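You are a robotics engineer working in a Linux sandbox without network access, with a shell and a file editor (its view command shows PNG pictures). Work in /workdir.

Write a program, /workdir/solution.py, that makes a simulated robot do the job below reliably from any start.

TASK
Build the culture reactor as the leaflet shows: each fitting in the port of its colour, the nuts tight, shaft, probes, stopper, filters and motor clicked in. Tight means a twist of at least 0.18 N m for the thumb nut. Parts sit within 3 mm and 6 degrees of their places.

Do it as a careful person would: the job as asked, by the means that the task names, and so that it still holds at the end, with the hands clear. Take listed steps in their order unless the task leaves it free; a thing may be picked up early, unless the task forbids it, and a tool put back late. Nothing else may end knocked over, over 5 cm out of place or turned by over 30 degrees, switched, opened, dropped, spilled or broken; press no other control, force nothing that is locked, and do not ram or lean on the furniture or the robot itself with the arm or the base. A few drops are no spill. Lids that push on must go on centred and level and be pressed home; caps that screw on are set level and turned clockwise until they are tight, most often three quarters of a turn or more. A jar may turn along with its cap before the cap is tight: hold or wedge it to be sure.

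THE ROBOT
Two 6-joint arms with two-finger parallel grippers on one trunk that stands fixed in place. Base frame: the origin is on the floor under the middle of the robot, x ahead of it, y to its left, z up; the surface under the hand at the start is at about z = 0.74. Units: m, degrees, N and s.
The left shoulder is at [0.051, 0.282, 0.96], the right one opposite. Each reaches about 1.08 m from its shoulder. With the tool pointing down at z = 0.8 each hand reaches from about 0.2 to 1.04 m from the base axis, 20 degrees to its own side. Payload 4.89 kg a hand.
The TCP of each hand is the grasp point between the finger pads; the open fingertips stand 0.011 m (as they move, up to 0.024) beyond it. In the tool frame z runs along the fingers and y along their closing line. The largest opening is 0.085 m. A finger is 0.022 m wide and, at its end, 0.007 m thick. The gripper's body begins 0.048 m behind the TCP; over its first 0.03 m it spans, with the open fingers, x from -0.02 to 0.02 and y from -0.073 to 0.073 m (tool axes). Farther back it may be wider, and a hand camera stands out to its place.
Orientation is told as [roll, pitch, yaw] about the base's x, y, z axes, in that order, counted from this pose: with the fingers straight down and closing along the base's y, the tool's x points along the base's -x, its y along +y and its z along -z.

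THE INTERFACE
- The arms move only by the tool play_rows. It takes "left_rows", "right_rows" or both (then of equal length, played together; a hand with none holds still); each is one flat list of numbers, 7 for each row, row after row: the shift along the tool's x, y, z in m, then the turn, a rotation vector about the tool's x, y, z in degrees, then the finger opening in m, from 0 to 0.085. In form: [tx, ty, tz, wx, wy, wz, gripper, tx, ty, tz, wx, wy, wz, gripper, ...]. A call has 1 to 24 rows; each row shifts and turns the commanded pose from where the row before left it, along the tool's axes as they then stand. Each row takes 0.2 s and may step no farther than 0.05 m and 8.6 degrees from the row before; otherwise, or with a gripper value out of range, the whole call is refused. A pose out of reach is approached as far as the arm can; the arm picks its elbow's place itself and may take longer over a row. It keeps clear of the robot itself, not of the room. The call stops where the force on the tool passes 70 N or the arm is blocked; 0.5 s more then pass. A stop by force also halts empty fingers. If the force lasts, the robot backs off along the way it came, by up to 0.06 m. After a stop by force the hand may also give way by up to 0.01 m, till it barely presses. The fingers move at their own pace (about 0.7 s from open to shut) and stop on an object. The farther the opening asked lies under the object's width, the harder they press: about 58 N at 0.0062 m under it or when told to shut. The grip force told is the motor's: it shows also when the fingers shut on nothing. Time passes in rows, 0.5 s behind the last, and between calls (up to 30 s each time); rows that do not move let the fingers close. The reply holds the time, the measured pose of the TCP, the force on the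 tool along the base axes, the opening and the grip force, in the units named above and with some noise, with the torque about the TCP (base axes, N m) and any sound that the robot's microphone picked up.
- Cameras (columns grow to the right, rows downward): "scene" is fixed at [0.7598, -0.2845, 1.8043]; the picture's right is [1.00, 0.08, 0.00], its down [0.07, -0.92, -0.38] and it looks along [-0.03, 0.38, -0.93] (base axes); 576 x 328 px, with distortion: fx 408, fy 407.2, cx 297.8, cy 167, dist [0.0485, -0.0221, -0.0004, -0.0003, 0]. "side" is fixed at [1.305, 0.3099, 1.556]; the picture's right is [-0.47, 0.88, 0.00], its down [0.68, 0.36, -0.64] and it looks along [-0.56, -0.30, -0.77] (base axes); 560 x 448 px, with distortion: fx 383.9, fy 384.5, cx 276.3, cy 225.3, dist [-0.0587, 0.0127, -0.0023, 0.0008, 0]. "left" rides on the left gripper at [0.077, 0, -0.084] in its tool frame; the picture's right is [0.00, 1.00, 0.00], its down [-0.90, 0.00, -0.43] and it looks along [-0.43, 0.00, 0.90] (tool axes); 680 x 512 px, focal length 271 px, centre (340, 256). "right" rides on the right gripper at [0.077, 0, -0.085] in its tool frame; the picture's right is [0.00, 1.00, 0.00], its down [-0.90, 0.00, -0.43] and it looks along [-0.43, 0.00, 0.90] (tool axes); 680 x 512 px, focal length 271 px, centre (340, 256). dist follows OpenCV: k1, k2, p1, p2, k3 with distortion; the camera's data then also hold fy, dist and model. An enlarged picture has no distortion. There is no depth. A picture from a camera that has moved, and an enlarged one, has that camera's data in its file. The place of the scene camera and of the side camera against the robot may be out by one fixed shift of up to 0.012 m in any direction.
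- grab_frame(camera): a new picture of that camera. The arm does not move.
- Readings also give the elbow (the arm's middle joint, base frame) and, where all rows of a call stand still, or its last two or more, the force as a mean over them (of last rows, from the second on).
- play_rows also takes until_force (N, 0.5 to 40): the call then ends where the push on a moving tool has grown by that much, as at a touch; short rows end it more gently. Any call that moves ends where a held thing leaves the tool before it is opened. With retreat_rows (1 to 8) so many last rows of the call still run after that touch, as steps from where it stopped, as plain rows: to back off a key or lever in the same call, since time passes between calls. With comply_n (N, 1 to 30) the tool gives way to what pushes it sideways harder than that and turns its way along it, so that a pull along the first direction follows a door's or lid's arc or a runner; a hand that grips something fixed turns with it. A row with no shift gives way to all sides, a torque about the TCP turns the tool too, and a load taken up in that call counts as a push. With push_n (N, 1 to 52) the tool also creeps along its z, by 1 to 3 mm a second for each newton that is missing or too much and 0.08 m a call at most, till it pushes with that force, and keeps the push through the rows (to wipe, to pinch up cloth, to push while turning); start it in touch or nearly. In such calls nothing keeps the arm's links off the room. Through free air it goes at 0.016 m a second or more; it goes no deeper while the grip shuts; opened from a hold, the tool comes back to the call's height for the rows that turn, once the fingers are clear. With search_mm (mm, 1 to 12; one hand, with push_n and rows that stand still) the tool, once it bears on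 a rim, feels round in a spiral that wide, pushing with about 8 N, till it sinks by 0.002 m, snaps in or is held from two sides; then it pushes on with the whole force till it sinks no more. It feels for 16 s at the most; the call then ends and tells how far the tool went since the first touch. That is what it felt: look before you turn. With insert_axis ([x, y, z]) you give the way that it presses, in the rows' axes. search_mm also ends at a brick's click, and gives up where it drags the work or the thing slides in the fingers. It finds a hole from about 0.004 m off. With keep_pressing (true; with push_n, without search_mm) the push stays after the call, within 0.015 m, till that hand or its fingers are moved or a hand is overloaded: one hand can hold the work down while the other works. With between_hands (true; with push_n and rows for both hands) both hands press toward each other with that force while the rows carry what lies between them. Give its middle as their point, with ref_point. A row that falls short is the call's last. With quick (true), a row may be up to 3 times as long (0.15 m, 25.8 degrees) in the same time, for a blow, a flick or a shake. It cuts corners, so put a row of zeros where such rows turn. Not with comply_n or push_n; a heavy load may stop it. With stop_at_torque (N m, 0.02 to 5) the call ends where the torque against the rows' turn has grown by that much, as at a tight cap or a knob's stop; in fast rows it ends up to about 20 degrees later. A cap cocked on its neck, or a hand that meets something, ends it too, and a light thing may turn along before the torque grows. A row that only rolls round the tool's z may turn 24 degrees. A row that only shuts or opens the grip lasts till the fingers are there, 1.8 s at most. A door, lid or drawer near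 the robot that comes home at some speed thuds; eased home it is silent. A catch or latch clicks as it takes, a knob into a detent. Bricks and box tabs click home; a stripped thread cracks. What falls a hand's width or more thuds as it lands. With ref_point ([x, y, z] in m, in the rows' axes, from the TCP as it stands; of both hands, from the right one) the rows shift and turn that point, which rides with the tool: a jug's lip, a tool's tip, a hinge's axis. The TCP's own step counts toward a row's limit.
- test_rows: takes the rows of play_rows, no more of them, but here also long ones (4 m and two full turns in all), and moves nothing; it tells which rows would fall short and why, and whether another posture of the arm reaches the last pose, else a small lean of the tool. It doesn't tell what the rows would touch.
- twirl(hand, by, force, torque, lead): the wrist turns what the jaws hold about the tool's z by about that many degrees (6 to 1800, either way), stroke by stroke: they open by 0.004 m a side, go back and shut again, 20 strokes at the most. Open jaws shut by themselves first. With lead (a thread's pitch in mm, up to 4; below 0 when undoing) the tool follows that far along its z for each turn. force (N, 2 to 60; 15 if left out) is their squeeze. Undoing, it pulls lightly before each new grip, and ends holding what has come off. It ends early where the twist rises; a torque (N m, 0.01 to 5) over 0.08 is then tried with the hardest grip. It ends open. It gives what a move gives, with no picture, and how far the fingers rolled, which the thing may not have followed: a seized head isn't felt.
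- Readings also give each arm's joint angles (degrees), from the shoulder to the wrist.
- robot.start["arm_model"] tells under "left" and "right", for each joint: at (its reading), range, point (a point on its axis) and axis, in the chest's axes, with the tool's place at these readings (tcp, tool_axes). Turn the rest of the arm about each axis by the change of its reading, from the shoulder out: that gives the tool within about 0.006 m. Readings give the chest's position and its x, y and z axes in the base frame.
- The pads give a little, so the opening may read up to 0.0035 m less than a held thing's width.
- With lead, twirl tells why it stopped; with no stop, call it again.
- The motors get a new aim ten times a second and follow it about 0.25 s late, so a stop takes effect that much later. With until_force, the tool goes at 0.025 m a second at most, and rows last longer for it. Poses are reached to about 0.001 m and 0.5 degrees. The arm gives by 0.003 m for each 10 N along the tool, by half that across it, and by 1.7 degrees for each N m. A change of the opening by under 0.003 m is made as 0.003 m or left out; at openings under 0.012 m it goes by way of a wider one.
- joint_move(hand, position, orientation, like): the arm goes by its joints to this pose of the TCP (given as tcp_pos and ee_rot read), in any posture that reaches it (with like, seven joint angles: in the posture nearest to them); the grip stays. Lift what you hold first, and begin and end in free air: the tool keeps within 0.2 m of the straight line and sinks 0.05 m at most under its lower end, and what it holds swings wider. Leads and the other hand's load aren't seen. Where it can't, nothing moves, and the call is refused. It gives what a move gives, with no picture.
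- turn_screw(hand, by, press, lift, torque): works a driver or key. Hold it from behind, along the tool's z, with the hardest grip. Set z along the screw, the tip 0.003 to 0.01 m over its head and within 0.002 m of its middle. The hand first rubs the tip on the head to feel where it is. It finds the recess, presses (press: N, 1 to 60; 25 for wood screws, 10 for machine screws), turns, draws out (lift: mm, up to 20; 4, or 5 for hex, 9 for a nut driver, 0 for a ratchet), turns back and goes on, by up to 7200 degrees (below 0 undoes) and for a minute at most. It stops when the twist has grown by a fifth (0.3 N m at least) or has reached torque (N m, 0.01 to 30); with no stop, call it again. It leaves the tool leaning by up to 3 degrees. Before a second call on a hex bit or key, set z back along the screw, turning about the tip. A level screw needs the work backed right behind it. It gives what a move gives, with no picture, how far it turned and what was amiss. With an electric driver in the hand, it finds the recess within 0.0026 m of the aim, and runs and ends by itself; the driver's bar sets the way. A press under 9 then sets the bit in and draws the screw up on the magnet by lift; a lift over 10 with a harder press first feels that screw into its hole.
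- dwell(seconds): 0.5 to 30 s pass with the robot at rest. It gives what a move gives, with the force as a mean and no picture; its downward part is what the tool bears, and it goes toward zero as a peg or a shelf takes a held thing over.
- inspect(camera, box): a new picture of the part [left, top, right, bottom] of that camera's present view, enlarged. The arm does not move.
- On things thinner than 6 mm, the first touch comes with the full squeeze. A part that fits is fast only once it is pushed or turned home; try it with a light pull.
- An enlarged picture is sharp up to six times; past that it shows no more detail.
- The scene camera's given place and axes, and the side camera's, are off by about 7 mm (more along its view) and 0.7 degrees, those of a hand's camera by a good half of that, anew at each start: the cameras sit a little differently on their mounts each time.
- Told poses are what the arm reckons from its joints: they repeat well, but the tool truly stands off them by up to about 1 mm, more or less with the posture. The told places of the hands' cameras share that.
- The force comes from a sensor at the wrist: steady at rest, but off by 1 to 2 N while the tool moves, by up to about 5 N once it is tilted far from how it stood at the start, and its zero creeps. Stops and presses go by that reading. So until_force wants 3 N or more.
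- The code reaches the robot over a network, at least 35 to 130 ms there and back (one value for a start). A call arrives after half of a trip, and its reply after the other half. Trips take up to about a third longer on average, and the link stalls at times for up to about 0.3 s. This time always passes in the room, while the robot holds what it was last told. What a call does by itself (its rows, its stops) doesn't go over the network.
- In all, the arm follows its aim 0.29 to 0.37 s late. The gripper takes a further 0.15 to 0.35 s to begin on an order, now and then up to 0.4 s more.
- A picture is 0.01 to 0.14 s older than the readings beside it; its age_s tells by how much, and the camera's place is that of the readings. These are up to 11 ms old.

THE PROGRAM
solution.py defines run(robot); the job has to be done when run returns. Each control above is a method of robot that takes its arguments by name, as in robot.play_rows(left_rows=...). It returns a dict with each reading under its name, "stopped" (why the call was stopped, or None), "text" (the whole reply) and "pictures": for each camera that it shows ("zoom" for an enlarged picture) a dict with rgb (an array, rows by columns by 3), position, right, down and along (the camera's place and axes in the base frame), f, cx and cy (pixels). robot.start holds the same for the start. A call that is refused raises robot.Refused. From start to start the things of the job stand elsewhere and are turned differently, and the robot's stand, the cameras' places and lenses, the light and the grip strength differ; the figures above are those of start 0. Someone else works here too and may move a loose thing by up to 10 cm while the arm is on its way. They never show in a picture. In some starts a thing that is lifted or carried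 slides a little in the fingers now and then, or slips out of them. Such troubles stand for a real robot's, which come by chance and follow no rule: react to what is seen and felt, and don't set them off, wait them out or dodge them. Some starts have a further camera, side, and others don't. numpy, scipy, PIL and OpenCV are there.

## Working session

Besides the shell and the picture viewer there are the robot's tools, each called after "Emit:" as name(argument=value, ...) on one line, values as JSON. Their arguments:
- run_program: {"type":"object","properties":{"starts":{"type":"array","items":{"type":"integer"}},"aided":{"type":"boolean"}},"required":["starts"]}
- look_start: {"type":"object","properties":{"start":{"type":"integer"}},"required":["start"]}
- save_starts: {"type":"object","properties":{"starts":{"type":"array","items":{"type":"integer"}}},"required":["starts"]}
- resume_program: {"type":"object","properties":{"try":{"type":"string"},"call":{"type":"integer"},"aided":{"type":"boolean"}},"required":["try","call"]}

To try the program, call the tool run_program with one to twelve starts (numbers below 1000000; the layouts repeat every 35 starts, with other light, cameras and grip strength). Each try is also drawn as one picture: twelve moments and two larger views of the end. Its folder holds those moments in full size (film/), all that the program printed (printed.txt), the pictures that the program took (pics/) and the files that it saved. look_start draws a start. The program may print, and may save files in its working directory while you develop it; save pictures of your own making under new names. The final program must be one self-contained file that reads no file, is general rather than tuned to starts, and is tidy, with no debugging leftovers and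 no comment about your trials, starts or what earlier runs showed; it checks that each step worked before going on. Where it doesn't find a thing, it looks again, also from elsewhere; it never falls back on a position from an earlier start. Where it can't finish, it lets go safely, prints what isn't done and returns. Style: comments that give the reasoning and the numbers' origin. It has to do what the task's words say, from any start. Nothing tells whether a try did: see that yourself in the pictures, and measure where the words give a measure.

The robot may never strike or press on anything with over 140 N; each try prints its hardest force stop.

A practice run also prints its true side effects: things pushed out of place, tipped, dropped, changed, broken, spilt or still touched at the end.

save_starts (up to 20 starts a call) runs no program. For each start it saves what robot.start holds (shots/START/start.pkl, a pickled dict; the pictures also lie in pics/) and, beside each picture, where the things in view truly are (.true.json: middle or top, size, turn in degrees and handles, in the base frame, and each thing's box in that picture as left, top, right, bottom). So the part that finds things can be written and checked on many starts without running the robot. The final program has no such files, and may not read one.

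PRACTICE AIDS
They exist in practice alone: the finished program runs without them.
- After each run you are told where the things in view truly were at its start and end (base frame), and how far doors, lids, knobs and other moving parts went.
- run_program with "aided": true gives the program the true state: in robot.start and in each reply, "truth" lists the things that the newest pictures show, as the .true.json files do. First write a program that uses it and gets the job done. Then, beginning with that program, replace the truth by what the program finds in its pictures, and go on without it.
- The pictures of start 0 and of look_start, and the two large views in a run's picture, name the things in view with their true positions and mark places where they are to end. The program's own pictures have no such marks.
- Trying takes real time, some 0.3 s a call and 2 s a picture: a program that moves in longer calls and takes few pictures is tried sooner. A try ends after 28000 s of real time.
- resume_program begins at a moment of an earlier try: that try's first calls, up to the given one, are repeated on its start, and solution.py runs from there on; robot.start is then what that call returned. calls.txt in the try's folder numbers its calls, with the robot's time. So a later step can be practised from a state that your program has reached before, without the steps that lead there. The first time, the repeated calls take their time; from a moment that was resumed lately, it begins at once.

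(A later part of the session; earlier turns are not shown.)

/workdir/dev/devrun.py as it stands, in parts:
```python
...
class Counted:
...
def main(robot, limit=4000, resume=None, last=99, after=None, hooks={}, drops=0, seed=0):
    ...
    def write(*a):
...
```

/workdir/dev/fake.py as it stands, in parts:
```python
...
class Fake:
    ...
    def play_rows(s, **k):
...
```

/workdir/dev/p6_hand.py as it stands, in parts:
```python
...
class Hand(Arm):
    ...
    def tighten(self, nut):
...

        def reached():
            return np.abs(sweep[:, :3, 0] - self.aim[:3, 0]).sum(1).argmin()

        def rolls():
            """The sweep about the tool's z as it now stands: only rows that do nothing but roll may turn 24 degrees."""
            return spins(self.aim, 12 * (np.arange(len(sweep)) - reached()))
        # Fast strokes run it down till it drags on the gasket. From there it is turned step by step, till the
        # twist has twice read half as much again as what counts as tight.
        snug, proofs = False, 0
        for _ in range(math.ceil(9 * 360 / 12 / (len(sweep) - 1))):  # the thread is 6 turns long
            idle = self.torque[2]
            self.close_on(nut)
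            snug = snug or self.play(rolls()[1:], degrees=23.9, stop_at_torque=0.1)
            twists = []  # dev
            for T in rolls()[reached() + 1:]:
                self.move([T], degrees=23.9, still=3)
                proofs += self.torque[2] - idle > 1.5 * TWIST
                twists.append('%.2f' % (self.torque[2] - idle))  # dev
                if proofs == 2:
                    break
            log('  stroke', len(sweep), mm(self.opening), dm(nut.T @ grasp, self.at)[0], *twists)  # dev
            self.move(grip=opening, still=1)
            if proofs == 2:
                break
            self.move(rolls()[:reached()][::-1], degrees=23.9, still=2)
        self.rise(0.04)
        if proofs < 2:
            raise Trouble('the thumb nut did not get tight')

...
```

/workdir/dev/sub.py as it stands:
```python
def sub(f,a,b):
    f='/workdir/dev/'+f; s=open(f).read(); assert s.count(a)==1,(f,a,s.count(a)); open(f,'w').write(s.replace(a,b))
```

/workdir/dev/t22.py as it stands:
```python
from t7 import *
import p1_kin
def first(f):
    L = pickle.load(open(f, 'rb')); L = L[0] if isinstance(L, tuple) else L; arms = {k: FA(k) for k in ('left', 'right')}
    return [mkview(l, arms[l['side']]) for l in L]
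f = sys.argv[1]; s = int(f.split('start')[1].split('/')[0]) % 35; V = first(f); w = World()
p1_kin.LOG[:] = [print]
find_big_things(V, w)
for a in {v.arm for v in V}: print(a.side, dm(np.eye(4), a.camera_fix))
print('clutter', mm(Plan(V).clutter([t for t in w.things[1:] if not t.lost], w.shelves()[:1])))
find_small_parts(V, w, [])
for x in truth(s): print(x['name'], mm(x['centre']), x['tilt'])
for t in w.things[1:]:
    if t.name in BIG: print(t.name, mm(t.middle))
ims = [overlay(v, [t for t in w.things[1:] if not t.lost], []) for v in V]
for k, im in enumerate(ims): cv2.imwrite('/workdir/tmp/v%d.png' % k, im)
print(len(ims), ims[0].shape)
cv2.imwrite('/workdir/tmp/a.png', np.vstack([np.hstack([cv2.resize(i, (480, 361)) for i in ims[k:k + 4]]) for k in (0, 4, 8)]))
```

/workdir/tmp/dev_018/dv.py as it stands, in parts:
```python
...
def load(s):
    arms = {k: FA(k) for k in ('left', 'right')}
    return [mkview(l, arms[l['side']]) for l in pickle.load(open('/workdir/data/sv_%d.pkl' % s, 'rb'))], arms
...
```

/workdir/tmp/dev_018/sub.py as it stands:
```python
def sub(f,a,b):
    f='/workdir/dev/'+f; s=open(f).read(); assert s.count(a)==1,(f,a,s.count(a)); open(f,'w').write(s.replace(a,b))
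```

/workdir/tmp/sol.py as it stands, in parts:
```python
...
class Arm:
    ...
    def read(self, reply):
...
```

```bash
cd /workdir/log; grep -E "stroke|shoved" 024_start18/log.txt | cut -c1-120 | head -40; sed -n '/^6[0-6]\//p;/^[7-9][0-9]\//p;/^1[01][0-9]\//p' 024_start18/log.txt | grep -vE "off|risen" | cut -c1-170 | head -24; echo; grep -vE " off|risen" 024_start33/log.txt | grep -B4 -A14 "TROUBLE" | cut -c1-170
```

```text
324/523s   stroke 27 25.6 [0.3, 0.8, -1.4]
328/535s   stroke 27 25.2 [0.4, 0.8, -0.9]
332/547s   stroke 27 25.6 [0.6, 1.2, -1.1]
336/559s   stroke 27 25.6 [0.5, 0.8, -0.7]
340/571s   stroke 27 25.2 [0.5, 0.8, -0.6]
344/584s   stroke 27 26.0 [0.3, 1.1, -1.0]
350/598s   stroke 27 25.2 [0.4, 0.8, -0.9] 0.05 0.26
358/613s   stroke 27 25.2 [0.2, 0.9, -1.0] 0.21 0.26 0.32 0.22 0.30
389/661s   stroke 27 25.6 [0.2, -0.1, -0.9]
393/674s   stroke 27 25.6 [-0.2, -0.0, -0.7]
397/686s   stroke 27 25.6 [0.0, 0.1, -0.5]
401/699s   stroke 27 26.0 [0.4, 0.1, -0.8]
405/712s   stroke 27 25.2 [0.1, -0.0, -1.1]
409/725s   stroke 27 26.0 [0.1, 0.2, -0.6]
416/742s   stroke 27 25.6 [0.3, 0.2, -1.0] 0.19 0.20 0.26
421/752s   stroke 27 25.6 [0.3, 0.4, -0.7] 0.32 0.45
454/798s   stroke 27 24.8 [0.3, -0.3, -0.7]
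458/810s   stroke 27 25.6 [-0.5, -0.4, -1.0]
462/822s   stroke 27 25.2 [-0.4, -0.2, -1.4]
466/833s   stroke 27 25.6 [-0.4, -0.1, -1.0]
470/844s   stroke 27 26.0 [-0.0, -0.1, -0.7]
474/858s   stroke 27 25.2 [-0.2, -0.1, -1.1]
480/872s   stroke 27 25.6 [-0.2, -0.2, -1.2] 0.16 0.16
486/884s   stroke 27 25.2 [0.3, -0.0, -0.8] 0.35 0.14 0.35
722/1260s shoved filter [-77.9, 45.0, 0.0] [4.0, -7.0, 18.0] slant 51 [-56.4, 31.6, 0.6]
61/113s   rests 0.68 0.68 differ 0
61/113s fit thumb nut [761.2, 174.6, 749.0] by [-0.7, -1.3, -0.0] tilt 0.0 agree 0.68 #4 true-seen [1.8, 1.4, 0.0] tilt 0
61/113s relocate thumb nut left [930.0, 475.0] lean 0 tilt 0 to 0
66/122s fit thumb nut [761.2, 174.6, 749.0] by [0.0, -0.0, -0.0] tilt 0.0 agree -0.04 #5 true-seen [-31.2, -45.6, 0.0] tilt 0
66/122s TROUBLE the thumb nut is not where it was
104/174s   check base 0.67 1197.5
104/174s   check head plate 0.78 263.0
104/174s   check rack 0.61 1253.0
104/174s   check holder 0.81 344.0
116/192s   found thumb nut [728.1, 129.4, 749.0] tilt 0 gain 0.170
116/192s survey [('rack', [793.0, -98.5]), ('base', [863.1, 88.7]), ('leafl', [1194.2, 106.1]), ('holde', [626.6, -5.1]), ('head ', [1081.3, 343.6])]  []

80/143s base [912.2, 209.8, 740.0] -116.05 ([0.5, 0.6, 0.0], [0.0, 0.0, 0.1]) agree 0.76 0.54 ([-0.3, 2.5, 4.1], [0.3, -0.1, -0.4]) #7 true-seen [-1.2, -1.8, 0.0] tilt 0
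85/155s drag [-70.0, 20.0, 0.0] [-65.7, 19.5, -1.3] 7.2 [11.3 -4.2  0.2]
103/185s base [845.6, 229.6, 740.0] -113.41 ([-0.9, 0.4, 0.0], [0.0, 0.0, 2.6]) agree 0.76 0.56 ([-1.8, 1.7, 3.8], [0.3, 0.1, -0.4]) #8 #9 #10 #11 #12 true-seen [-0.6, -0
106/190s fit stirrer shaft [713.3, -45.3, 804.5] by [1.7, -1.6, -0.0] tilt 0.1 agree 0.01 #13 true-seen [79.7, 1.3, -0.5] tilt 0
106/190s TROUBLE the stirrer shaft is not where it was
144/242s   check base 0.64 1162.5
144/242s   check head plate 0.02 519.5
144/242s   check holder 0.80 335.5
157/264s   found stirrer shaft [793.3, -43.1, 804.5] tilt 0 gain 0.250
157/264s survey [('rack', [795.3, 9.4]), ('base', [845.6, 229.6]), ('leafl', [1238.9, 205.7]), ('holde', [676.2, 124.7]), ('head ', [1058.0, 519.9])]  []
160/274s fit stirrer shaft [793.4, -43.4, 804.4] by [0.1, -0.3, -0.1] tilt 0.4 agree 0.85 #14 true-seen [-0.4, -0.6, -0.4] tilt 0
160/274s clutter [[939.0, 418.0, 740.0], [648.0, 178.0, 740.0]]
163/277s fit stirrer shaft [793.3, -43.6, 804.4] by [-0.1, -0.2, -0.0] tilt 0.6 agree 0.85 #15 true-seen [-0.3, -0.4, -0.4] tilt 0
163/277s pick stirrer shaft lean 0 [-0.0, -0.0, 118.5]
167/281s fit stirrer shaft [793.3, -43.6, 804.3] by [-0.0, 0.1, -0.1] tilt 0.5 agree 0.78 #16 true-seen [-0.3, -0.4, -0.3] tilt 0
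170/286s grip 9.5 ([-0.2, 0.5, 0.7], [-0.1, 0.2, -0.2]) [ 0.6 -0.3  0.7]
176/295s hold 0.71 ([0.1, 0.6, -0.0], [0.3, 0.1, 0.1]) slid 0.71 ([0.0, 0.7, -0.5], [0.5, 0.3, 0.2]) #17 true-seen [-0.6, -0.7, 0.1] tilt 1
178/296s sight base ([0.0, 0.1, 0.0], [0.0, 0.0, -0.1]) agree 0.77 of 139 #18 true-seen [-0.6, -0.8, 0.0] tilt 0
179/298s   down 30.0 ([-0.6, 0.4, 30.3], [0.2, 0.2, 0.5]) [ 0.2 -0.2 -0.2] None 
--
434/764s confirm thumb nut [-0.2, -0.0, 0.3] agree 0.80 #52 true-seen [-0.0, -1.1, -0.3] tilt 0
434/764s == stage 8 thumb nut cpu 104
437/768s   rests 0.12 0.15 differ 90
437/768s fit thumb nut [1066.9, 521.9, 749.0] by [-2.1, 11.1, 0.0] tilt 0.0 agree 0.12 #53 true-seen [-123.9, -97.9, -0.0] tilt 0
437/768s TROUBLE the thumb nut is not where it was
476/820s   check base 0.72 739.5
476/820s   check rack 0.60 1126.0
476/820s   check holder 0.78 209.0
489/842s   found thumb nut [942.1, 424.5, 749.0] tilt 0 gain 0.205
489/842s survey [('rack', [795.3, 9.4]), ('base', [846.0, 229.6]), ('leafl', [1238.9, 205.7]), ('holde', [676.2, 124.7]), ('head ', [857.8, 224.2])]  []
492/846s   rests 0.65 0.65 differ 0
492/846s fit thumb nut [942.7, 424.3, 749.0] by [0.7, -0.1, 0.0] tilt 0.0 agree 0.65 #54 true-seen [0.3, -0.3, -0.0] tilt 0
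492/846s clutter []
495/850s   rests 0.65 0.65 differ 0
495/850s fit thumb nut [943.0, 424.3, 749.0] by [0.3, -0.1, 0.0] tilt 0.0 agree 0.65 #55 true-seen [0.0, -0.3, -0.0] tilt 0
495/850s pick thumb nut lean 0 [0.0, 0.0, 29.0]
498/853s fit thumb nut [943.1, 424.3, 749.1] by [0.1, 0.0, 0.0] tilt 0.0 agree 0.72 #56 true-seen [-0.1, -0.3, -0.1] tilt 0
501/858s grip 25.9 ([0.2, 0.3, 0.4], [-0.0, -0.1, -0.2]) [ 0.2 -0.2  1.4]
506/866s hold 0.79 ([0.4, 0.8, -0.5], [0.1, 0.3, 0.0]) slid 0.79 ([0.4, 0.9, -0.4], [0.2, 0.2, -0.5]) #57 true-seen [-0.6, -0.1, 0.5] tilt 1
```

View /workdir/runs/024_start18/film.png

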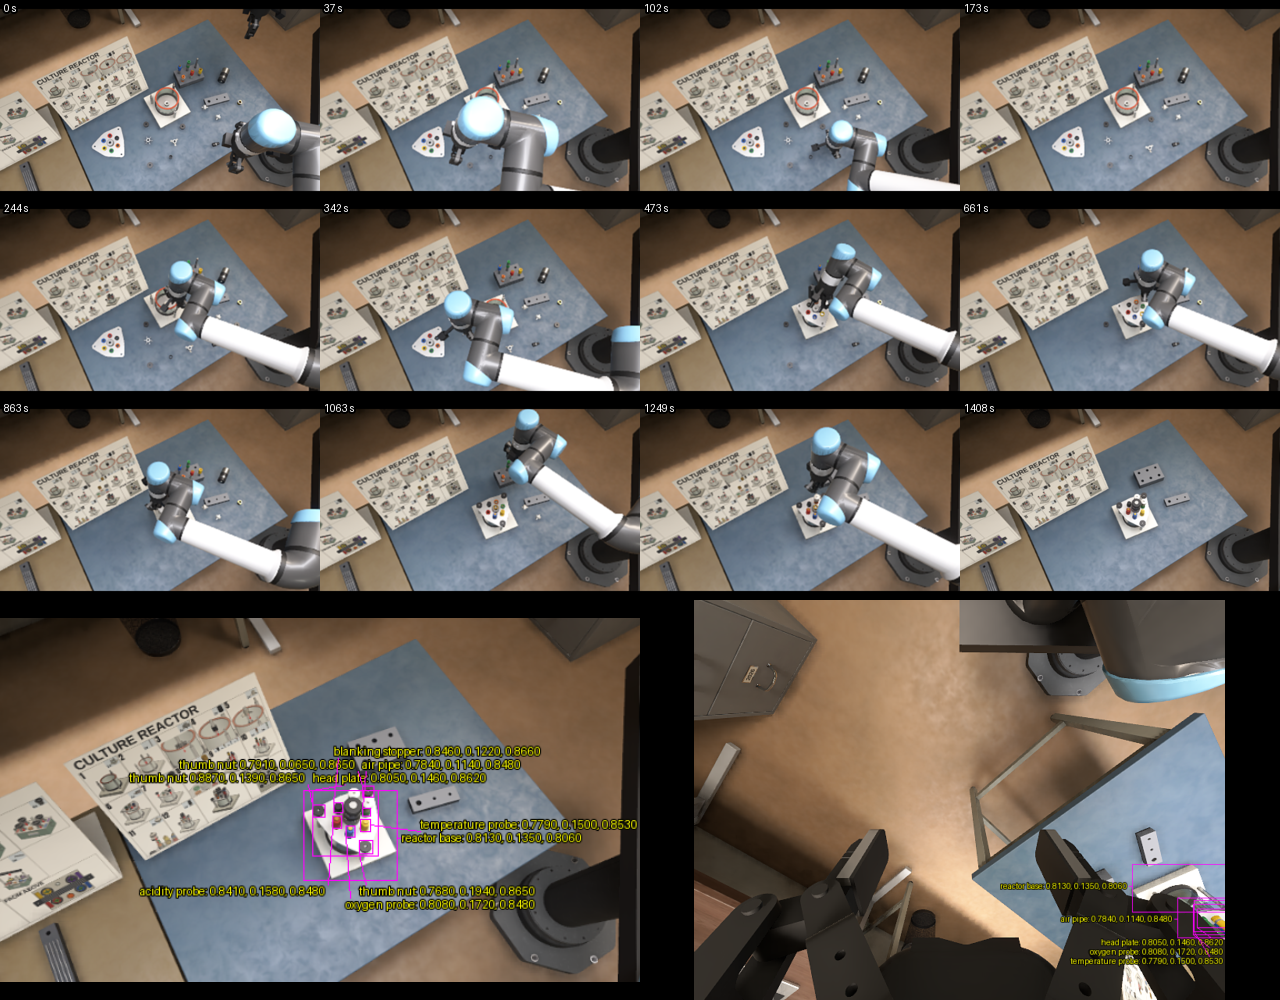

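```bash
cd /workdir/dev; ./py t22.py /workdir/log/024_start33/sv1.pkl | grep -vE "probe|nut|impeller"; grep -E "stroke" /workdir/log/024_start33/log.txt | grep -E "\] 0" | cut -c1-120;  ls /workdir/runs/024_start18; sed -n 345,350p /workdir/runs/024_start18/calls.txt | cut -c1-400; grep -h "NUT" /workdir/log/*/log.txt | cut -c1-200 | head
```

```text
left ([-0.5, 2.2, 3.9], [0.3, -0.0, -0.3])
right ([0.9, 2.4, -1.0], [0.1, -0.4, 0.1])
clutter [[816.0, -125.0, 740.0], [783.0, 331.0, 740.0], [834.0, 379.0, 740.0], [630.0, 271.0, 740.0], [627.0, -152.0, 740.0], [1059.0, 319.0, 740.0], [627.0, 34.0, 740.0], [1011.0, 436.0, 740.0], [735.0, 259.0, 740.0], [792.0, 73.0, 740.0], [603.0, 169.0, 740.0], [1065.0, 508.0, 740.0], [936.0, 418.0, 740.0], [633.0, 193.0, 740.0], [726.0, -26.0, 740.0], [747.0, -35.0, 740.0], [1065.0, 538.0, 740.0], [849.0, 49.0, 740.0], [1137.0, 487.0, 740.0], [753.0, 25.0, 740.0], [1035.0, 580.0, 740.0], [651.0, 352.0, 740.0], [831.0, -35.0, 740.0], [828.0, -77.0, 740.0], [858.0, 10.0, 740.0]]
  found motor [625.1, 185.9, 759.0] tilt 90 gain 0.296
  found drive coupling [821.2, -128.3, 749.0] tilt 0 gain 0.253
  found filter [628.6, 34.6, 752.3] tilt 90 gain 0.212
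  found blanking stopper [628.9, 271.8, 748.8] tilt 90 gain 0.199
  found spacer sleeve [734.9, 258.4, 750.0] tilt 0 gain 0.198
  found filter [626.2, -147.5, 752.3] tilt 90 gain 0.166
reactor base [911.0, 208.0, 806.0] 0
spacer sleeve [734.0, 257.0, 750.0] 0
drive coupling [821.0, -129.0, 749.0] 0
head plate [1059.0, 518.0, 752.0] 0
air pipe [815.0, -4.0, 804.0] 0
vent condenser [796.0, 60.0, 787.0] 0
stirrer shaft [793.0, -44.0, 804.0] 0
blanking stopper [628.0, 271.0, 749.0] 90
rack [755.1, -71.3, 759.0]
base [911.6, 209.2, 806.0]
leaflet [1223.2, 191.0, 869.7]
holder [676.1, 124.7, 749.0]
head plate [818.4, -3.9, 752.0]
12 (512, 680, 3)
340/579s   stroke 27 25.2 [0.2, -0.5, -1.1] 0.12 0.22
346/591s   stroke 27 25.6 [-0.3, -0.8, -1.0] 0.23 0.33 0.32
422/746s   stroke 27 25.2 [-0.4, -0.2, -0.7] 0.10 0.31
430/760s   stroke 27 25.2 [-0.4, -0.0, -0.9] 0.13 0.24 0.27 0.16 0.31
546/978s   stroke 27 25.2 [-0.3, -0.4, -0.7] 0.10 0.32
551/988s   stroke 27 25.2 [-0.4, -0.2, -0.7] 0.08 0.32
calls.txt
film
film.png
pics
printed.txt
solution.py
345 585.2 s play_rows
346 589.5 s play_rows
347 591.0 s play_rows
348 594.9 s play_rows
349 596.5 s play_rows
350 598.0 s play_rows
498/956s NUT 0.6:-0.26 1.9:-0.26 2.7:-0.22 3.9:-0.32 4.6:-0.21 5.8:-0.33 6.6:-0.24 7.8:-0.25 8.6:-0.32 9.7:-0.24 10.8:-0.29 11.6:-0.29 12.7:-0.35 13.7:-0.37
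518/984s NUT 0.5:-0.28 1.2:-0.31 2.2:-0.29 3.3:-0.27 4.3:-0.36 5.3:-0.38 6.4:-0.37 7.4:-0.32 8.4:-0.31 9.4:-0.37 10.5:-0.31 11.3:-0.32 12.4:-0.27 13.4:-0.30
538/1012s NUT 0.7:-0.29 1.9:-0.27 2.6:-0.25 3.8:-0.35 4.9:-0.27 5.7:-0.31 6.8:-0.33 7.9:-0.35 8.6:-0.32 9.7:-0.34 10.7:-0.38 11.8:-0.29 12.9:-0.32 13.7:-0.29
435/830s NUT 0.4:-0.05 1.2:-0.13 2.2:-0.13 3.4:-0.22 4.2:-0.19 5.3:-0.31 6.1:-0.30 7.3:-0.27 8.0:-0.33 9.0:-0.32 10.1:-0.38 11.2:-0.40 12.2:-0.34 13.2:-0.33
455/856s NUT 0.5:-0.24 1.2:-0.36 2.3:-0.33 3.4:-0.31 4.2:-0.36 5.3:-0.32 6.5:-0.24 7.3:-0.31 8.5:-0.24 9.3:-0.20 10.4:-0.27 11.4:-0.26 12.3:-0.26 13.6:-0.27
476/884s NUT 0.7:-0.31 1.5:-0.25 2.8:-0.23 3.6:-0.31 4.9:-0.32 5.6:-0.25 6.9:-0.22 7.7:-0.15 9.0:-0.28 9.7:-0.15 10.7:-0.21 11.8:-0.20 12.6:-0.26 14.0:-0.14
421/794s NUT 0.6:-0.21 1.4:-0.17 2.7:-0.19 3.4:-0.19 4.4:-0.22 5.4:-0.20 6.4:-0.20 7.7:-0.18 8.6:-0.18 9.3:-0.13 10.8:-0.08 11.6:-0.11 12.5:-0.13 13.7:-0.14
442/822s NUT 0.9:-0.20 1.8:-0.19 3.0:-0.18 3.7:-0.25 4.8:-0.25 5.9:-0.34 6.7:-0.23 7.7:-0.39 8.8:-0.26 10.0:-0.25 10.7:-0.31 11.9:-0.29 12.6:-0.29 13.7:-0.32
462/850s NUT 0.7:-0.16 1.5:-0.21 2.7:-0.20 3.6:-0.13 4.7:-0.11 5.6:-0.11 6.6:-0.19 7.6:-0.18 8.5:-0.20 9.7:-0.12 10.4:-0.14 11.7:-0.23 12.4:-0.26 13.6:-0.28
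```

```bash
cd /workdir; grep -rhi "mean" runs/00[1-9]*/printed.txt | cut -c1-300 | head -5; grep -n "== stage [5-9]" log/024_start18/log.txt; cat > solution.py <<'E'
import sys; sys.path.insert(0, '/workdir/dev'); import devrun, p6_hand, numpy as np
from devrun import *
log = p1_kin.log
def run(robot):
    move = Hand.move; seen = [0]
    def mv(s, path=(), **k):
        move(s, path, **k)
        if k.get('degrees') == 23.9 and k.get('still') in (2, 3):
            out = [s.torque[2]]
            for n in (1, 1, 4, 4):
                r = s.read(s.robot.play_rows(**{s.side + '_rows': ([0] * 6 + [s.grip]) * n})); out.append(s.torque[2])
            if not seen[0]: seen[0] = 1; log('TEXT', r['text'], [k for k in r])
            log('TQ', 'grip' if s.grip == 0 else 'idle', np.array(out), r[s.side + '_gripper_force'], [t['turn'] if 'turn' in t else t.keys() for t in s.robot.truth if 'nut' in t['name']][:0])
    Hand.move = mv; p6_hand.TWIST = 0.22
    devrun.main(robot, 3000, resume='024_start18/6', last=6)
E
python - <<'E'
import pickle, sys; sys.path.insert(0, '/workdir/dev'); import p7_job
print(pickle.load(open('/workdir/log/024_start18/6.pkl', 'rb'))[1:])
E
```

```text
158:271/428s == stage 5 head plate cpu 73
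177:297/477s == stage 6 thumb nut cpu 78
208:362/616s == stage 7 thumb nut cpu 80
240:425/756s == stage 8 thumb nut cpu 83
272:490/889s == stage 9 drive coupling cpu 85
(6, 297)
```

Emit:
resume_program(try="024_start18", call=297, aided=true)

```text
start 18: the program crashed; ended at 1868 s after 1005 calls; force stops 0; side effects: bio nut is still touched; picture: runs/025_start18/film.png
truly, at the start (base frame, m): reactor base middle [0.863, 0.089, 0.806], turned 44.0 degrees; steel impeller middle [0.904, 0.281, 0.75], turned -110.0 degrees; spacer sleeve middle [0.784, 0.329, 0.75], turned 18.0 degrees; plastic impeller middle [0.781, 0.253, 0.75], turned -121.0 degrees; drive coupling middle [0.512, -0.02, 0.749], turned 156.0 degrees; head plate middle [1.084, 0.343, 0.752], turned -64.0 degrees; air pipe middle [0.807, -0.118, 0.804], turned -144.0 degrees; vent condenser middle [0.817, -0.052, 0.787], turned -144.0 degrees; stirrer shaft middle [0.77, -0.145, 0.804], turned -144.0 degrees; thumb nut middle [0.865, 0.388, 0.749], turned -76.0 degrees; thumb nut middle [0.936, 0.209, 0.749], turned -168.0 degrees; thumb nut middle [0.763, 0.176, 0.749], turned -64.0 degrees; acidity probe middle [0.779, -0.079, 0.799], turned -144.0 degrees; oxygen probe middle [0.845, -0.091, 0.799], turned -144.0 degrees; temperature probe middle [0.742, -0.106, 0.794], turned -144.0 degrees; blanking stopper middle [0.592, 0.218, 0.749], turned 121.0 degrees
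truly, at the end (base frame, m): reactor base middle [0.813, 0.135, 0.806], turned 37.0 degrees; steel impeller middle [0.813, 0.136, 0.795], turned -118.0 degrees; spacer sleeve middle [0.813, 0.135, 0.814], turned -3.0 degrees; plastic impeller middle [0.811, 0.133, 0.834], turned -133.0 degrees; drive coupling middle [0.512, -0.02, 0.749], turned 156.0 degrees; head plate middle [0.805, 0.146, 0.862], turned 37.0 degrees; air pipe middle [0.807, -0.118, 0.804], turned -144.0 degrees; vent condenser middle [0.817, -0.052, 0.787], turned -144.0 degrees; stirrer shaft middle [0.813, 0.135, 0.828], turned -123.0 degrees; thumb nut middle [0.865, 0.388, 0.749], turned -76.0 degrees; thumb nut middle [0.936, 0.209, 0.749], turned -168.0 degrees; thumb nut middle [0.768, 0.194, 0.865], turned -161.0 degrees; acidity probe middle [0.779, -0.079, 0.799], turned -144.0 degrees; oxygen probe middle [0.845, -0.091, 0.799], turned -144.0 degrees; temperature probe middle [0.742, -0.106, 0.794], turned -144.0 degrees; blanking stopper middle [0.592, 0.218, 0.749], turned 121.0 degrees
thumb nut, attempt 1: the thumb nut did not get tight
Timeout (0:50:00)!
Thread 0x00007f9a156b4780 (most recent call first):
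  File "/workdir/dev/devrun.py", line 26 in call
  File "/workdir/dev/p4_arm.py", line 62 in play
  File "/workdir/dev/p4_arm.py", line 75 in move
  File "solution.py", line 7 in mv
  File "/workdir/dev/p6_hand.py", line 390 in tighten
  File "/workdir/dev/p7_job.py", line 335 in fit_in
  File "/workdir/dev/p7_job.py", line 368 in step
  File "/workdir/dev/devrun.py", line 79 in main
  File "solution.py", line 15 in run
  File "<frozen runpy>", line 88 in _run_code
  File "<frozen runpy>", line 203 in _run_module_as_main
```

```bash
cd /workdir/log; grep -A12 -E "TEXT" 025*/log.txt | cut -c1-900 | head -14; grep -E "TQ|stroke" 025*/log.txt | cut -c1-110
```

```text
330/535s TEXT t: 535.0
left_tcp_pos: [0.7666, 0.1938, 0.8874]
left_ee_rot: [-0.1, 0.0, 148.5]
left_wrist_force: [-0.9, 0.2, -0.1]
left_mean force: [-0.55, 0.17, -0.13]
left_wrist_torque: [-0.04, -0.12, 0.02]
left_opening: 0.0344
left_gripper_force: 0.0
left_joint angles: [7.4, 39.6, 0.0, 74.2, 113.8, 90.1, 155.9]
left_elbow: [0.3281, 0.3781, 1.2872]
right_tcp_pos: [0.321, -0.5505, 1.151]
right_ee_rot: [-0.1, -0.1, 0.3]
right_wrist_force: [0.6, 1.1, -0.1]
324/524s   stroke 27 26.0 [-0.1, 0.5, -0.8]
330/535s TQ idle [0.02 0.02 0.02 0.02 0.02] 0.0 []
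332/541s   stroke 27 25.2 [0.1, 0.5, -0.3]
338/551s TQ idle [0.01 0.01 0.02 0.02 0.02] 0.1 []
340/558s   stroke 27 25.6 [0.2, 0.6, -0.9]
346/569s TQ idle [0.01 0.02 0.02 0.01 0.01] 0.0 []
348/576s   stroke 27 25.6 [0.2, 0.6, -1.1]
354/587s TQ idle [0.03 0.02 0.03 0.02 0.03] 0.1 []
356/594s   stroke 27 25.2 [0.0, 0.7, -1.1]
362/604s TQ idle [0.02 0.03 0.03 0.02 0.03] 0.1 []
364/613s   stroke 27 26.0 [0.2, 0.5, -1.3]
370/625s TQ idle [0.03 0.03 0.02 0.01 0.02] 0.1 []
377/637s TQ grip [0.17 0.05 0.08 0.05 0.14] 43.8 []
377/637s   stroke 27 25.2 [0.2, 0.4, -0.9] 0.12
383/647s TQ idle [0.01 0.02 0.02 0.   0.02] 0.2 []
389/655s TQ grip [0.16 0.1  0.14 0.02 0.1 ] 44.8 []
394/662s TQ grip [0.27 0.22 0.18 0.12 0.11] 44.7 []
399/668s TQ grip [0.38 0.24 0.22 0.18 0.18] 45.0 []
404/674s TQ grip [0.36 0.2  0.19 0.13 0.11] 45.0 []
409/681s TQ grip [0.23 0.13 0.16 0.03 0.02] 44.6 []
414/687s TQ grip [0.39 0.28 0.21 0.18 0.19] 45.0 []
419/694s TQ grip [0.29 0.18 0.2  0.16 0.14] 44.8 []
424/700s TQ grip [ 0.17  0.19  0.09  0.03 -0.02] 44.4 []
429/707s TQ grip [0.38 0.28 0.21 0.2  0.22] 44.9 []
434/713s TQ grip [0.28 0.24 0.16 0.12 0.13] 44.7 []
439/720s TQ grip [0.37 0.24 0.23 0.29 0.18] 45.0 []
444/726s TQ grip [0.45 0.23 0.26 0.14 0.18] 44.9 []
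449/733s TQ grip [0.25 0.2  0.08 0.05 0.01] 45.0 []
454/739s TQ grip [0.41 0.2  0.17 0.21 0.25] 45.5 []
459/746s TQ grip [0.31 0.2  0.08 0.18 0.01] 45.2 []
464/753s TQ grip [ 0.09  0.1   0.07 -0.03 -0.05] 44.9 []
469/759s TQ grip [0.32 0.22 0.25 0.26 0.21] 45.0 []
474/766s TQ grip [ 0.18  0.17  0.14  0.08 -0.07] 44.9 []
479/772s TQ grip [0.41 0.28 0.26 0.19 0.2 ] 45.0 []
484/778s TQ grip [0.35 0.24 0.2  0.15 0.17] 44.7 []
489/785s TQ grip [ 0.12  0.15  0.1   0.01 -0.01] 44.6 []
494/792s TQ grip [0.35 0.29 0.22 0.2  0.21] 44.6 []
499/799s TQ grip [0.31 0.23 0.22 0.17 0.17] 44.6 []
504/805s TQ grip [0.35 0.24 0.21 0.17 0.17] 44.9 []
509/812s TQ grip [0.4  0.25 0.27 0.19 0.2 ] 45.1 []
514/818s TQ grip [0.26 0.21 0.21 0.15 0.09] 45.4 []
514/818s   stroke 27 25.6 [0.1, 0.2, -0.6] 0.08 0.09 0.16 0.09 0.00 0.17 0.12 -0.04 0.20 0.11 0.16 0.16 -0.01 
520/828s TQ idle [0.02 0.02 0.01 0.03 0.01] 0.0 []
526/836s TQ grip [ 0.22  0.15  0.09  0.03 -0.02] 44.6 []
531/843s TQ grip [0.45 0.29 0.18 0.17 0.17] 44.9 []
536/849s TQ grip [0.34 0.3  0.11 0.06 0.07] 44.8 []
541/856s TQ grip [ 0.11  0.15 -0.03  0.02 -0.11] 44.9 []
546/862s TQ grip [0.38 0.38 0.29 0.26 0.18] 45.1 []
551/869s TQ grip [0.24 0.22 0.17 0.13 0.17] 44.2 []
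556/875s TQ grip [0.41 0.25 0.26 0.23 0.22] 45.1 []
561/882s TQ grip [0.35 0.33 0.28 0.24 0.24] 45.5 []
566/889s TQ grip [0.16 0.14 0.05 0.06 0.04] 45.2 []
571/895s TQ grip [0.51 0.4  0.28 0.25 0.27] 44.4 []
576/902s TQ grip [0.31 0.27 0.22 0.21 0.17] 44.4 []
581/908s TQ grip [0.29 0.25 0.2  0.18 0.13] 45.0 []
586/915s TQ grip [0.41 0.22 0.17 0.23 0.22] 45.3 []
591/921s TQ grip [ 0.24  0.18  0.05  0.06 -0.12] 44.8 []
596/928s TQ grip [0.42 0.37 0.32 0.32 0.16] 44.4 []
601/934s TQ grip [ 0.22  0.02  0.1  -0.04  0.07] 44.5 []
606/941s TQ grip [ 0.22  0.05  0.11 -0.1  -0.02] 45.3 []
611/947s TQ grip [0.41 0.29 0.19 0.19 0.16] 45.1 []
616/954s TQ grip [ 0.22  0.08  0.13 -0.04 -0.04] 44.5 []
621/961s TQ grip [0.32 0.29 0.25 0.26 0.24] 45.0 []
626/967s TQ grip [0.34 0.25 0.28 0.26 0.2 ] 44.4 []
631/974s TQ grip [ 0.14  0.1   0.01 -0.05 -0.05] 44.8 []
636/980s TQ grip [0.45 0.33 0.34 0.23 0.27] 45.1 []
641/987s TQ grip [0.29 0.24 0.25 0.19 0.15] 44.9 []
646/993s TQ grip [0.31 0.3  0.27 0.23 0.14] 44.7 []
651/1000s TQ grip [0.34 0.26 0.28 0.21 0.17] 44.6 []
651/1000s   stroke 27 26.0 [0.3, 0.5, -0.9] -0.03 0.16 0.06 -0.12 0.17 0.16 0.21 0.23 0.03 0.26 0.16 0.12 0.21
657/1010s TQ idle [0.03 0.01 0.03 0.01 0.02] 0.0 []
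663/1018s TQ grip [0.26 0.25 0.2  0.22 0.06] 44.7 []
668/1024s TQ grip [ 0.11  0.04 -0.03 -0.07  0.03] 44.5 []
673/1031s TQ grip [0.43 0.33 0.27 0.25 0.29] 44.6 []
678/1038s TQ grip [0.37 0.27 0.26 0.14 0.14] 45.0 []
683/1045s TQ grip [0.21 0.22 0.2  0.06 0.13] 44.9 []
688/1052s TQ grip [0.46 0.35 0.3  0.23 0.26] 44.6 []
693/1058s TQ grip [0.28 0.23 0.17 0.21 0.17] 45.1 []
698/1064s TQ grip [0.48 0.38 0.32 0.28 0.27] 44.2 []
703/1071s TQ grip [0.38 0.29 0.24 0.25 0.25] 44.9 []
708/1078s TQ grip [0.13 0.09 0.08 0.04 0.01] 44.8 []
713/1084s TQ grip [0.47 0.37 0.31 0.26 0.23] 44.9 []
718/1091s TQ grip [0.25 0.23 0.2  0.2  0.1 ] 44.4 []
723/1097s TQ grip [0.49 0.21 0.24 0.25 0.09] 44.1 []
728/1104s TQ grip [0.31 0.29 0.08 0.19 0.03] 44.8 []
733/1110s TQ grip [ 0.08  0.03 -0.03 -0.12 -0.06] 44.8 []
738/1117s TQ grip [0.42 0.23 0.23 0.22 0.31] 44.7 []
743/1123s TQ grip [0.22 0.12 0.11 0.1  0.07] 45.3 []
748/1130s TQ grip [0.26 0.22 0.13 0.2  0.04] 44.7 []
753/1136s TQ grip [0.35 0.26 0.2  0.25 0.19] 44.6 []
758/1143s TQ grip [ 0.28  0.13  0.05 -0.02  0.06] 45.0 []
763/1149s TQ grip [0.52 0.36 0.31 0.28 0.26] 44.5 []
768/1156s TQ grip [0.34 0.27 0.22 0.23 0.15] 45.3 []
773/1162s TQ grip [0.3  0.19 0.17 0.12 0.09] 45.1 []
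778/1168s TQ grip [0.44 0.36 0.3  0.28 0.26] 45.0 []
783/1175s TQ grip [0.26 0.25 0.17 0.14 0.14] 44.5 []
788/1181s TQ grip [0.48 0.35 0.3  0.21 0.28] 45.0 []
788/1181s   stroke 27 25.2 [0.6, 0.9, -1.5] 0.04 0.01 0.27 0.12 0.11 0.24 0.15 0.25 0.23 -0.01 0.21 0.08 0.07 
794/1192s TQ idle [0.04 0.03 0.05 0.04 0.04] 0.0 []
800/1200s TQ grip [0.5  0.33 0.21 0.21 0.22] 44.5 []
805/1206s TQ grip [ 0.33  0.28  0.07  0.07 -0.01] 44.3 []
810/1213s TQ grip [ 0.14 -0.03 -0.06  0.02 -0.12] 45.2 []
815/1219s TQ grip [0.4  0.31 0.27 0.21 0.31] 44.6 []
820/1227s TQ grip [ 0.24  0.14  0.06  0.1  -0.02] 44.8 []
825/1233s TQ grip [0.41 0.34 0.29 0.27 0.25] 44.4 []
830/1240s TQ grip [0.39 0.31 0.28 0.25 0.21] 44.4 []
835/1246s TQ grip [ 0.19  0.08  0.08 -0.01 -0.04] 45.1 []
840/1252s TQ grip [0.51 0.4  0.33 0.29 0.29] 44.5 []
845/1259s TQ grip [0.38 0.29 0.28 0.22 0.21] 45.4 []
850/1265s TQ grip [0.34 0.36 0.28 0.3  0.14] 44.9 []
855/1272s TQ grip [0.33 0.31 0.33 0.23 0.19] 45.0 []
860/1279s TQ grip [ 0.22  0.13  0.06 -0.04  0.05] 45.2 []
865/1286s TQ grip [0.5  0.4  0.26 0.19 0.19] 44.9 []
870/1292s TQ grip [0.35 0.17 0.03 0.07 0.09] 44.3 []
875/1298s TQ grip [ 0.34  0.18  0.01 -0.01  0.08] 44.7 []
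880/1305s TQ grip [0.41 0.29 0.21 0.31 0.13] 44.0 []
885/1311s TQ grip [ 0.24  0.11 -0.05 -0.08  0.06] 44.5 []
890/1318s TQ grip [0.51 0.41 0.42 0.32 0.32] 44.6 []
895/1324s TQ grip [0.32 0.29 0.25 0.15 0.08] 45.1 []
900/1331s TQ grip [ 0.27  0.14  0.1   0.03 -0.02] 45.4 []
905/1338s TQ grip [0.38 0.36 0.33 0.3  0.29] 44.8 []
910/1344s TQ grip [0.31 0.27 0.22 0.17 0.15] 44.9 []
915/1351s TQ grip [0.52 0.38 0.33 0.31 0.33] 44.8 []
920/1357s TQ grip [0.4  0.33 0.29 0.26 0.24] 45.0 []
925/1364s TQ grip [0.19 0.18 0.11 0.07 0.06] 44.5 []
925/1364s   stroke 27 25.6 [0.5, 0.6, -0.5] 0.18 -0.05 -0.16 0.27 -0.06 0.21 0.17 -0.08 0.25 0.17 0.10 0.15 0.
931/1375s TQ idle [0.05 0.03 0.04 0.03 0.04] 0.1 []
942/1389s TQ grip [0.43 0.33 0.16 0.14 0.07] 45.2 []
947/1396s TQ grip [0.46 0.25 0.31 0.09 0.03] 44.5 []
952/1402s TQ grip [ 0.17  0.03 -0.09 -0.08 -0.05] 44.5 []
957/1410s TQ grip [0.58 0.4  0.28 0.29 0.21] 44.3 []
962/1416s TQ grip [0.35 0.32 0.15 0.11 0.18] 44.5 []
967/1422s TQ grip [0.35 0.4  0.3  0.25 0.22] 44.9 []
972/1429s TQ grip [0.41 0.34 0.34 0.29 0.23] 44.1 []
977/1435s TQ grip [0.24 0.21 0.17 0.14 0.07] 44.7 []
982/1442s TQ grip [0.58 0.38 0.34 0.31 0.29] 45.1 []
987/1448s TQ grip [0.37 0.32 0.3  0.27 0.22] 44.8 []
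992/1455s TQ grip [0.3  0.26 0.25 0.22 0.17] 45.2 []
997/1462s TQ grip [0.44 0.39 0.22 0.22 0.21] 44.3 []
1002/1468s TQ grip [ 0.25  0.28  0.22  0.08 -0.03] 44.3 []
1007/1475s TQ grip [0.46 0.3  0.27 0.36 0.36] 44.9 []
1012/1481s TQ grip [ 0.28  0.17  0.25  0.08 -0.04] 44.7 []
1017/1488s TQ grip [0.17 0.01 0.13 0.05 0.  ] 44.4 []
1022/1494s TQ grip [0.42 0.26 0.29 0.19 0.25] 45.0 []
1027/1501s TQ grip [0.29 0.2  0.26 0.12 0.  ] 45.1 []
1032/1507s TQ grip [0.47 0.36 0.35 0.37 0.28] 44.9 []
1037/1514s TQ grip [0.37 0.3  0.24 0.2  0.14] 44.7 []
1042/1520s TQ grip [ 0.19  0.11  0.15 -0.01  0.06] 43.7 []
1047/1527s TQ grip [0.49 0.44 0.33 0.32 0.3 ] 45.0 []
1052/1534s TQ grip [0.29 0.25 0.22 0.18 0.19] 45.0 []
1057/1540s TQ grip [0.48 0.41 0.36 0.33 0.27] 45.4 []
1062/1547s TQ grip [0.41 0.33 0.3  0.26 0.28] 44.8 []
1067/1553s TQ grip [0.17 0.16 0.09 0.07 0.01] 44.9 []
1067/1553s   stroke 27 25.6 [0.7, 0.7, 0.3] 0.02 -0.02 -0.10 0.16 0.13 0.17 0.18 0.02 0.24 0.17 0.12 0.16 -0.0
1073/1565s TQ idle [0.03 0.04 0.03 0.04 0.05] 0.0 []
1079/1573s TQ grip [-0.05 -0.15 -0.16 -0.07 -0.1 ] 44.8 []
1084/1579s TQ grip [0.43 0.27 0.35 0.32 0.32] 44.1 []
1089/1586s TQ grip [0.24 0.1  0.04 0.04 0.05] 45.1 []
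1094/1592s TQ grip [0.44 0.28 0.27 0.23 0.2 ] 44.4 []
1099/1598s TQ grip [0.44 0.37 0.25 0.21 0.17] 44.7 []
1104/1606s TQ grip [ 0.17  0.01 -0.02 -0.03 -0.08] 44.7 []
1109/1612s TQ grip [0.55 0.42 0.37 0.34 0.31] 44.4 []
1114/1619s TQ grip [0.36 0.3  0.28 0.25 0.3 ] 44.3 []
1119/1625s TQ grip [0.36 0.31 0.27 0.27 0.18] 44.4 []
1124/1632s TQ grip [0.44 0.39 0.32 0.28 0.26] 44.5 []
1129/1638s TQ grip [0.28 0.19 0.19 0.13 0.12] 44.7 []
1134/1644s TQ grip [0.51 0.47 0.36 0.24 0.32] 44.4 []
1139/1651s TQ grip [0.32 0.32 0.22 0.21 0.05] 44.5 []
1144/1657s TQ grip [0.37 0.19 0.04 0.12 0.08] 44.8 []
1149/1664s TQ grip [0.41 0.32 0.21 0.3  0.29] 44.6 []
1154/1670s TQ grip [ 0.17  0.   -0.09 -0.09 -0.01] 45.3 []
1159/1677s TQ grip [0.43 0.44 0.27 0.26 0.22] 44.5 []
1164/1684s TQ grip [0.25 0.16 0.07 0.06 0.02] 44.7 []
1169/1691s TQ grip [0.2  0.17 0.11 0.2  0.01] 44.8 []
1174/1698s TQ grip [0.47 0.4  0.33 0.3  0.25] 45.0 []
1179/1704s TQ grip [0.25 0.19 0.16 0.09 0.03] 45.4 []
1184/1711s TQ grip [0.48 0.43 0.38 0.35 0.36] 45.1 []
1189/1717s TQ grip [0.39 0.38 0.34 0.32 0.28] 44.7 []
1194/1724s TQ grip [0.24 0.08 0.1  0.05 0.05] 44.6 []
1199/1730s TQ grip [0.51 0.43 0.37 0.3  0.3 ] 45.0 []
1204/1736s TQ grip [0.35 0.31 0.25 0.2  0.17] 44.3 []
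1204/1736s   stroke 27 25.6 [0.3, 0.7, 0.4] -0.15 0.27 0.00 0.15 0.12 -0.13 0.26 0.25 0.13 0.21 0.07 0.27 0.00
1210/1747s TQ idle [0.04 0.05 0.05 0.06 0.04] 0.2 []
1216/1755s TQ grip [ 0.33  0.05 -0.05  0.09 -0.12] 45.0 []
1221/1762s TQ grip [0.37 0.31 0.25 0.2  0.28] 44.7 []
1226/1768s TQ grip [0.46 0.24 0.13 0.11 0.17] 44.7 []
1231/1774s TQ grip [ 0.2   0.03 -0.03 -0.1   0.05] 44.4 []
1236/1781s TQ grip [0.48 0.48 0.36 0.29 0.27] 44.9 []
1241/1787s TQ grip [0.3  0.26 0.22 0.16 0.12] 44.6 []
1246/1794s TQ grip [0.54 0.41 0.4  0.4  0.33] 44.5 []
1251/1800s TQ grip [0.46 0.39 0.35 0.29 0.25] 45.4 []
1256/1807s TQ grip [0.17 0.16 0.14 0.1  0.03] 44.9 []
1261/1814s TQ grip [0.58 0.44 0.38 0.31 0.32] 44.8 []
1266/1820s TQ grip [0.34 0.31 0.32 0.29 0.19] 44.7 []
1271/1826s TQ grip [0.37 0.3  0.24 0.19 0.19] 44.5 []
1276/1833s TQ grip [0.36 0.39 0.21 0.25 0.23] 44.9 []
1281/1840s TQ grip [ 0.18  0.01  0.05 -0.14 -0.06] 45.3 []
1286/1847s TQ grip [0.45 0.3  0.34 0.19 0.19] 45.3 []
1291/1853s TQ grip [ 0.16  0.1   0.09  0.01 -0.06] 44.5 []
1296/1860s TQ grip [0.31 0.36 0.17 0.1  0.06] 45.1 []
1301/1866s TQ grip [0.5  0.32 0.37 0.24 0.25] 44.2 []
```

```bash
cd /workdir/dev; cat > ed.py <<'E'
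from sub import sub
sub('p6_hand.py', "twist has twice read half as much again as what counts as tight.", "twist has three times read half as much again as what counts as tight; in the grip it jitters by 0.05.")
sub('p6_hand.py', "self.move([T], degrees=23.9, still=3)", "self.move([T], degrees=23.9, still=2)")
s = open('p6_hand.py').read().replace('proofs == 2', 'proofs == 3').replace('proofs < 2', 'proofs < 3'); open('p6_hand.py', 'w').write(s)
E
./py ed.py; python - <<'E'
import cv2, numpy as np
cv2.imwrite('/workdir/tmp/b.png', np.hstack([cv2.resize(cv2.imread('/workdir/tmp/v%d.png' % k), (480, 361)) for k in (2, 6, 7, 8)]))
E
```

```text
(no output)
```

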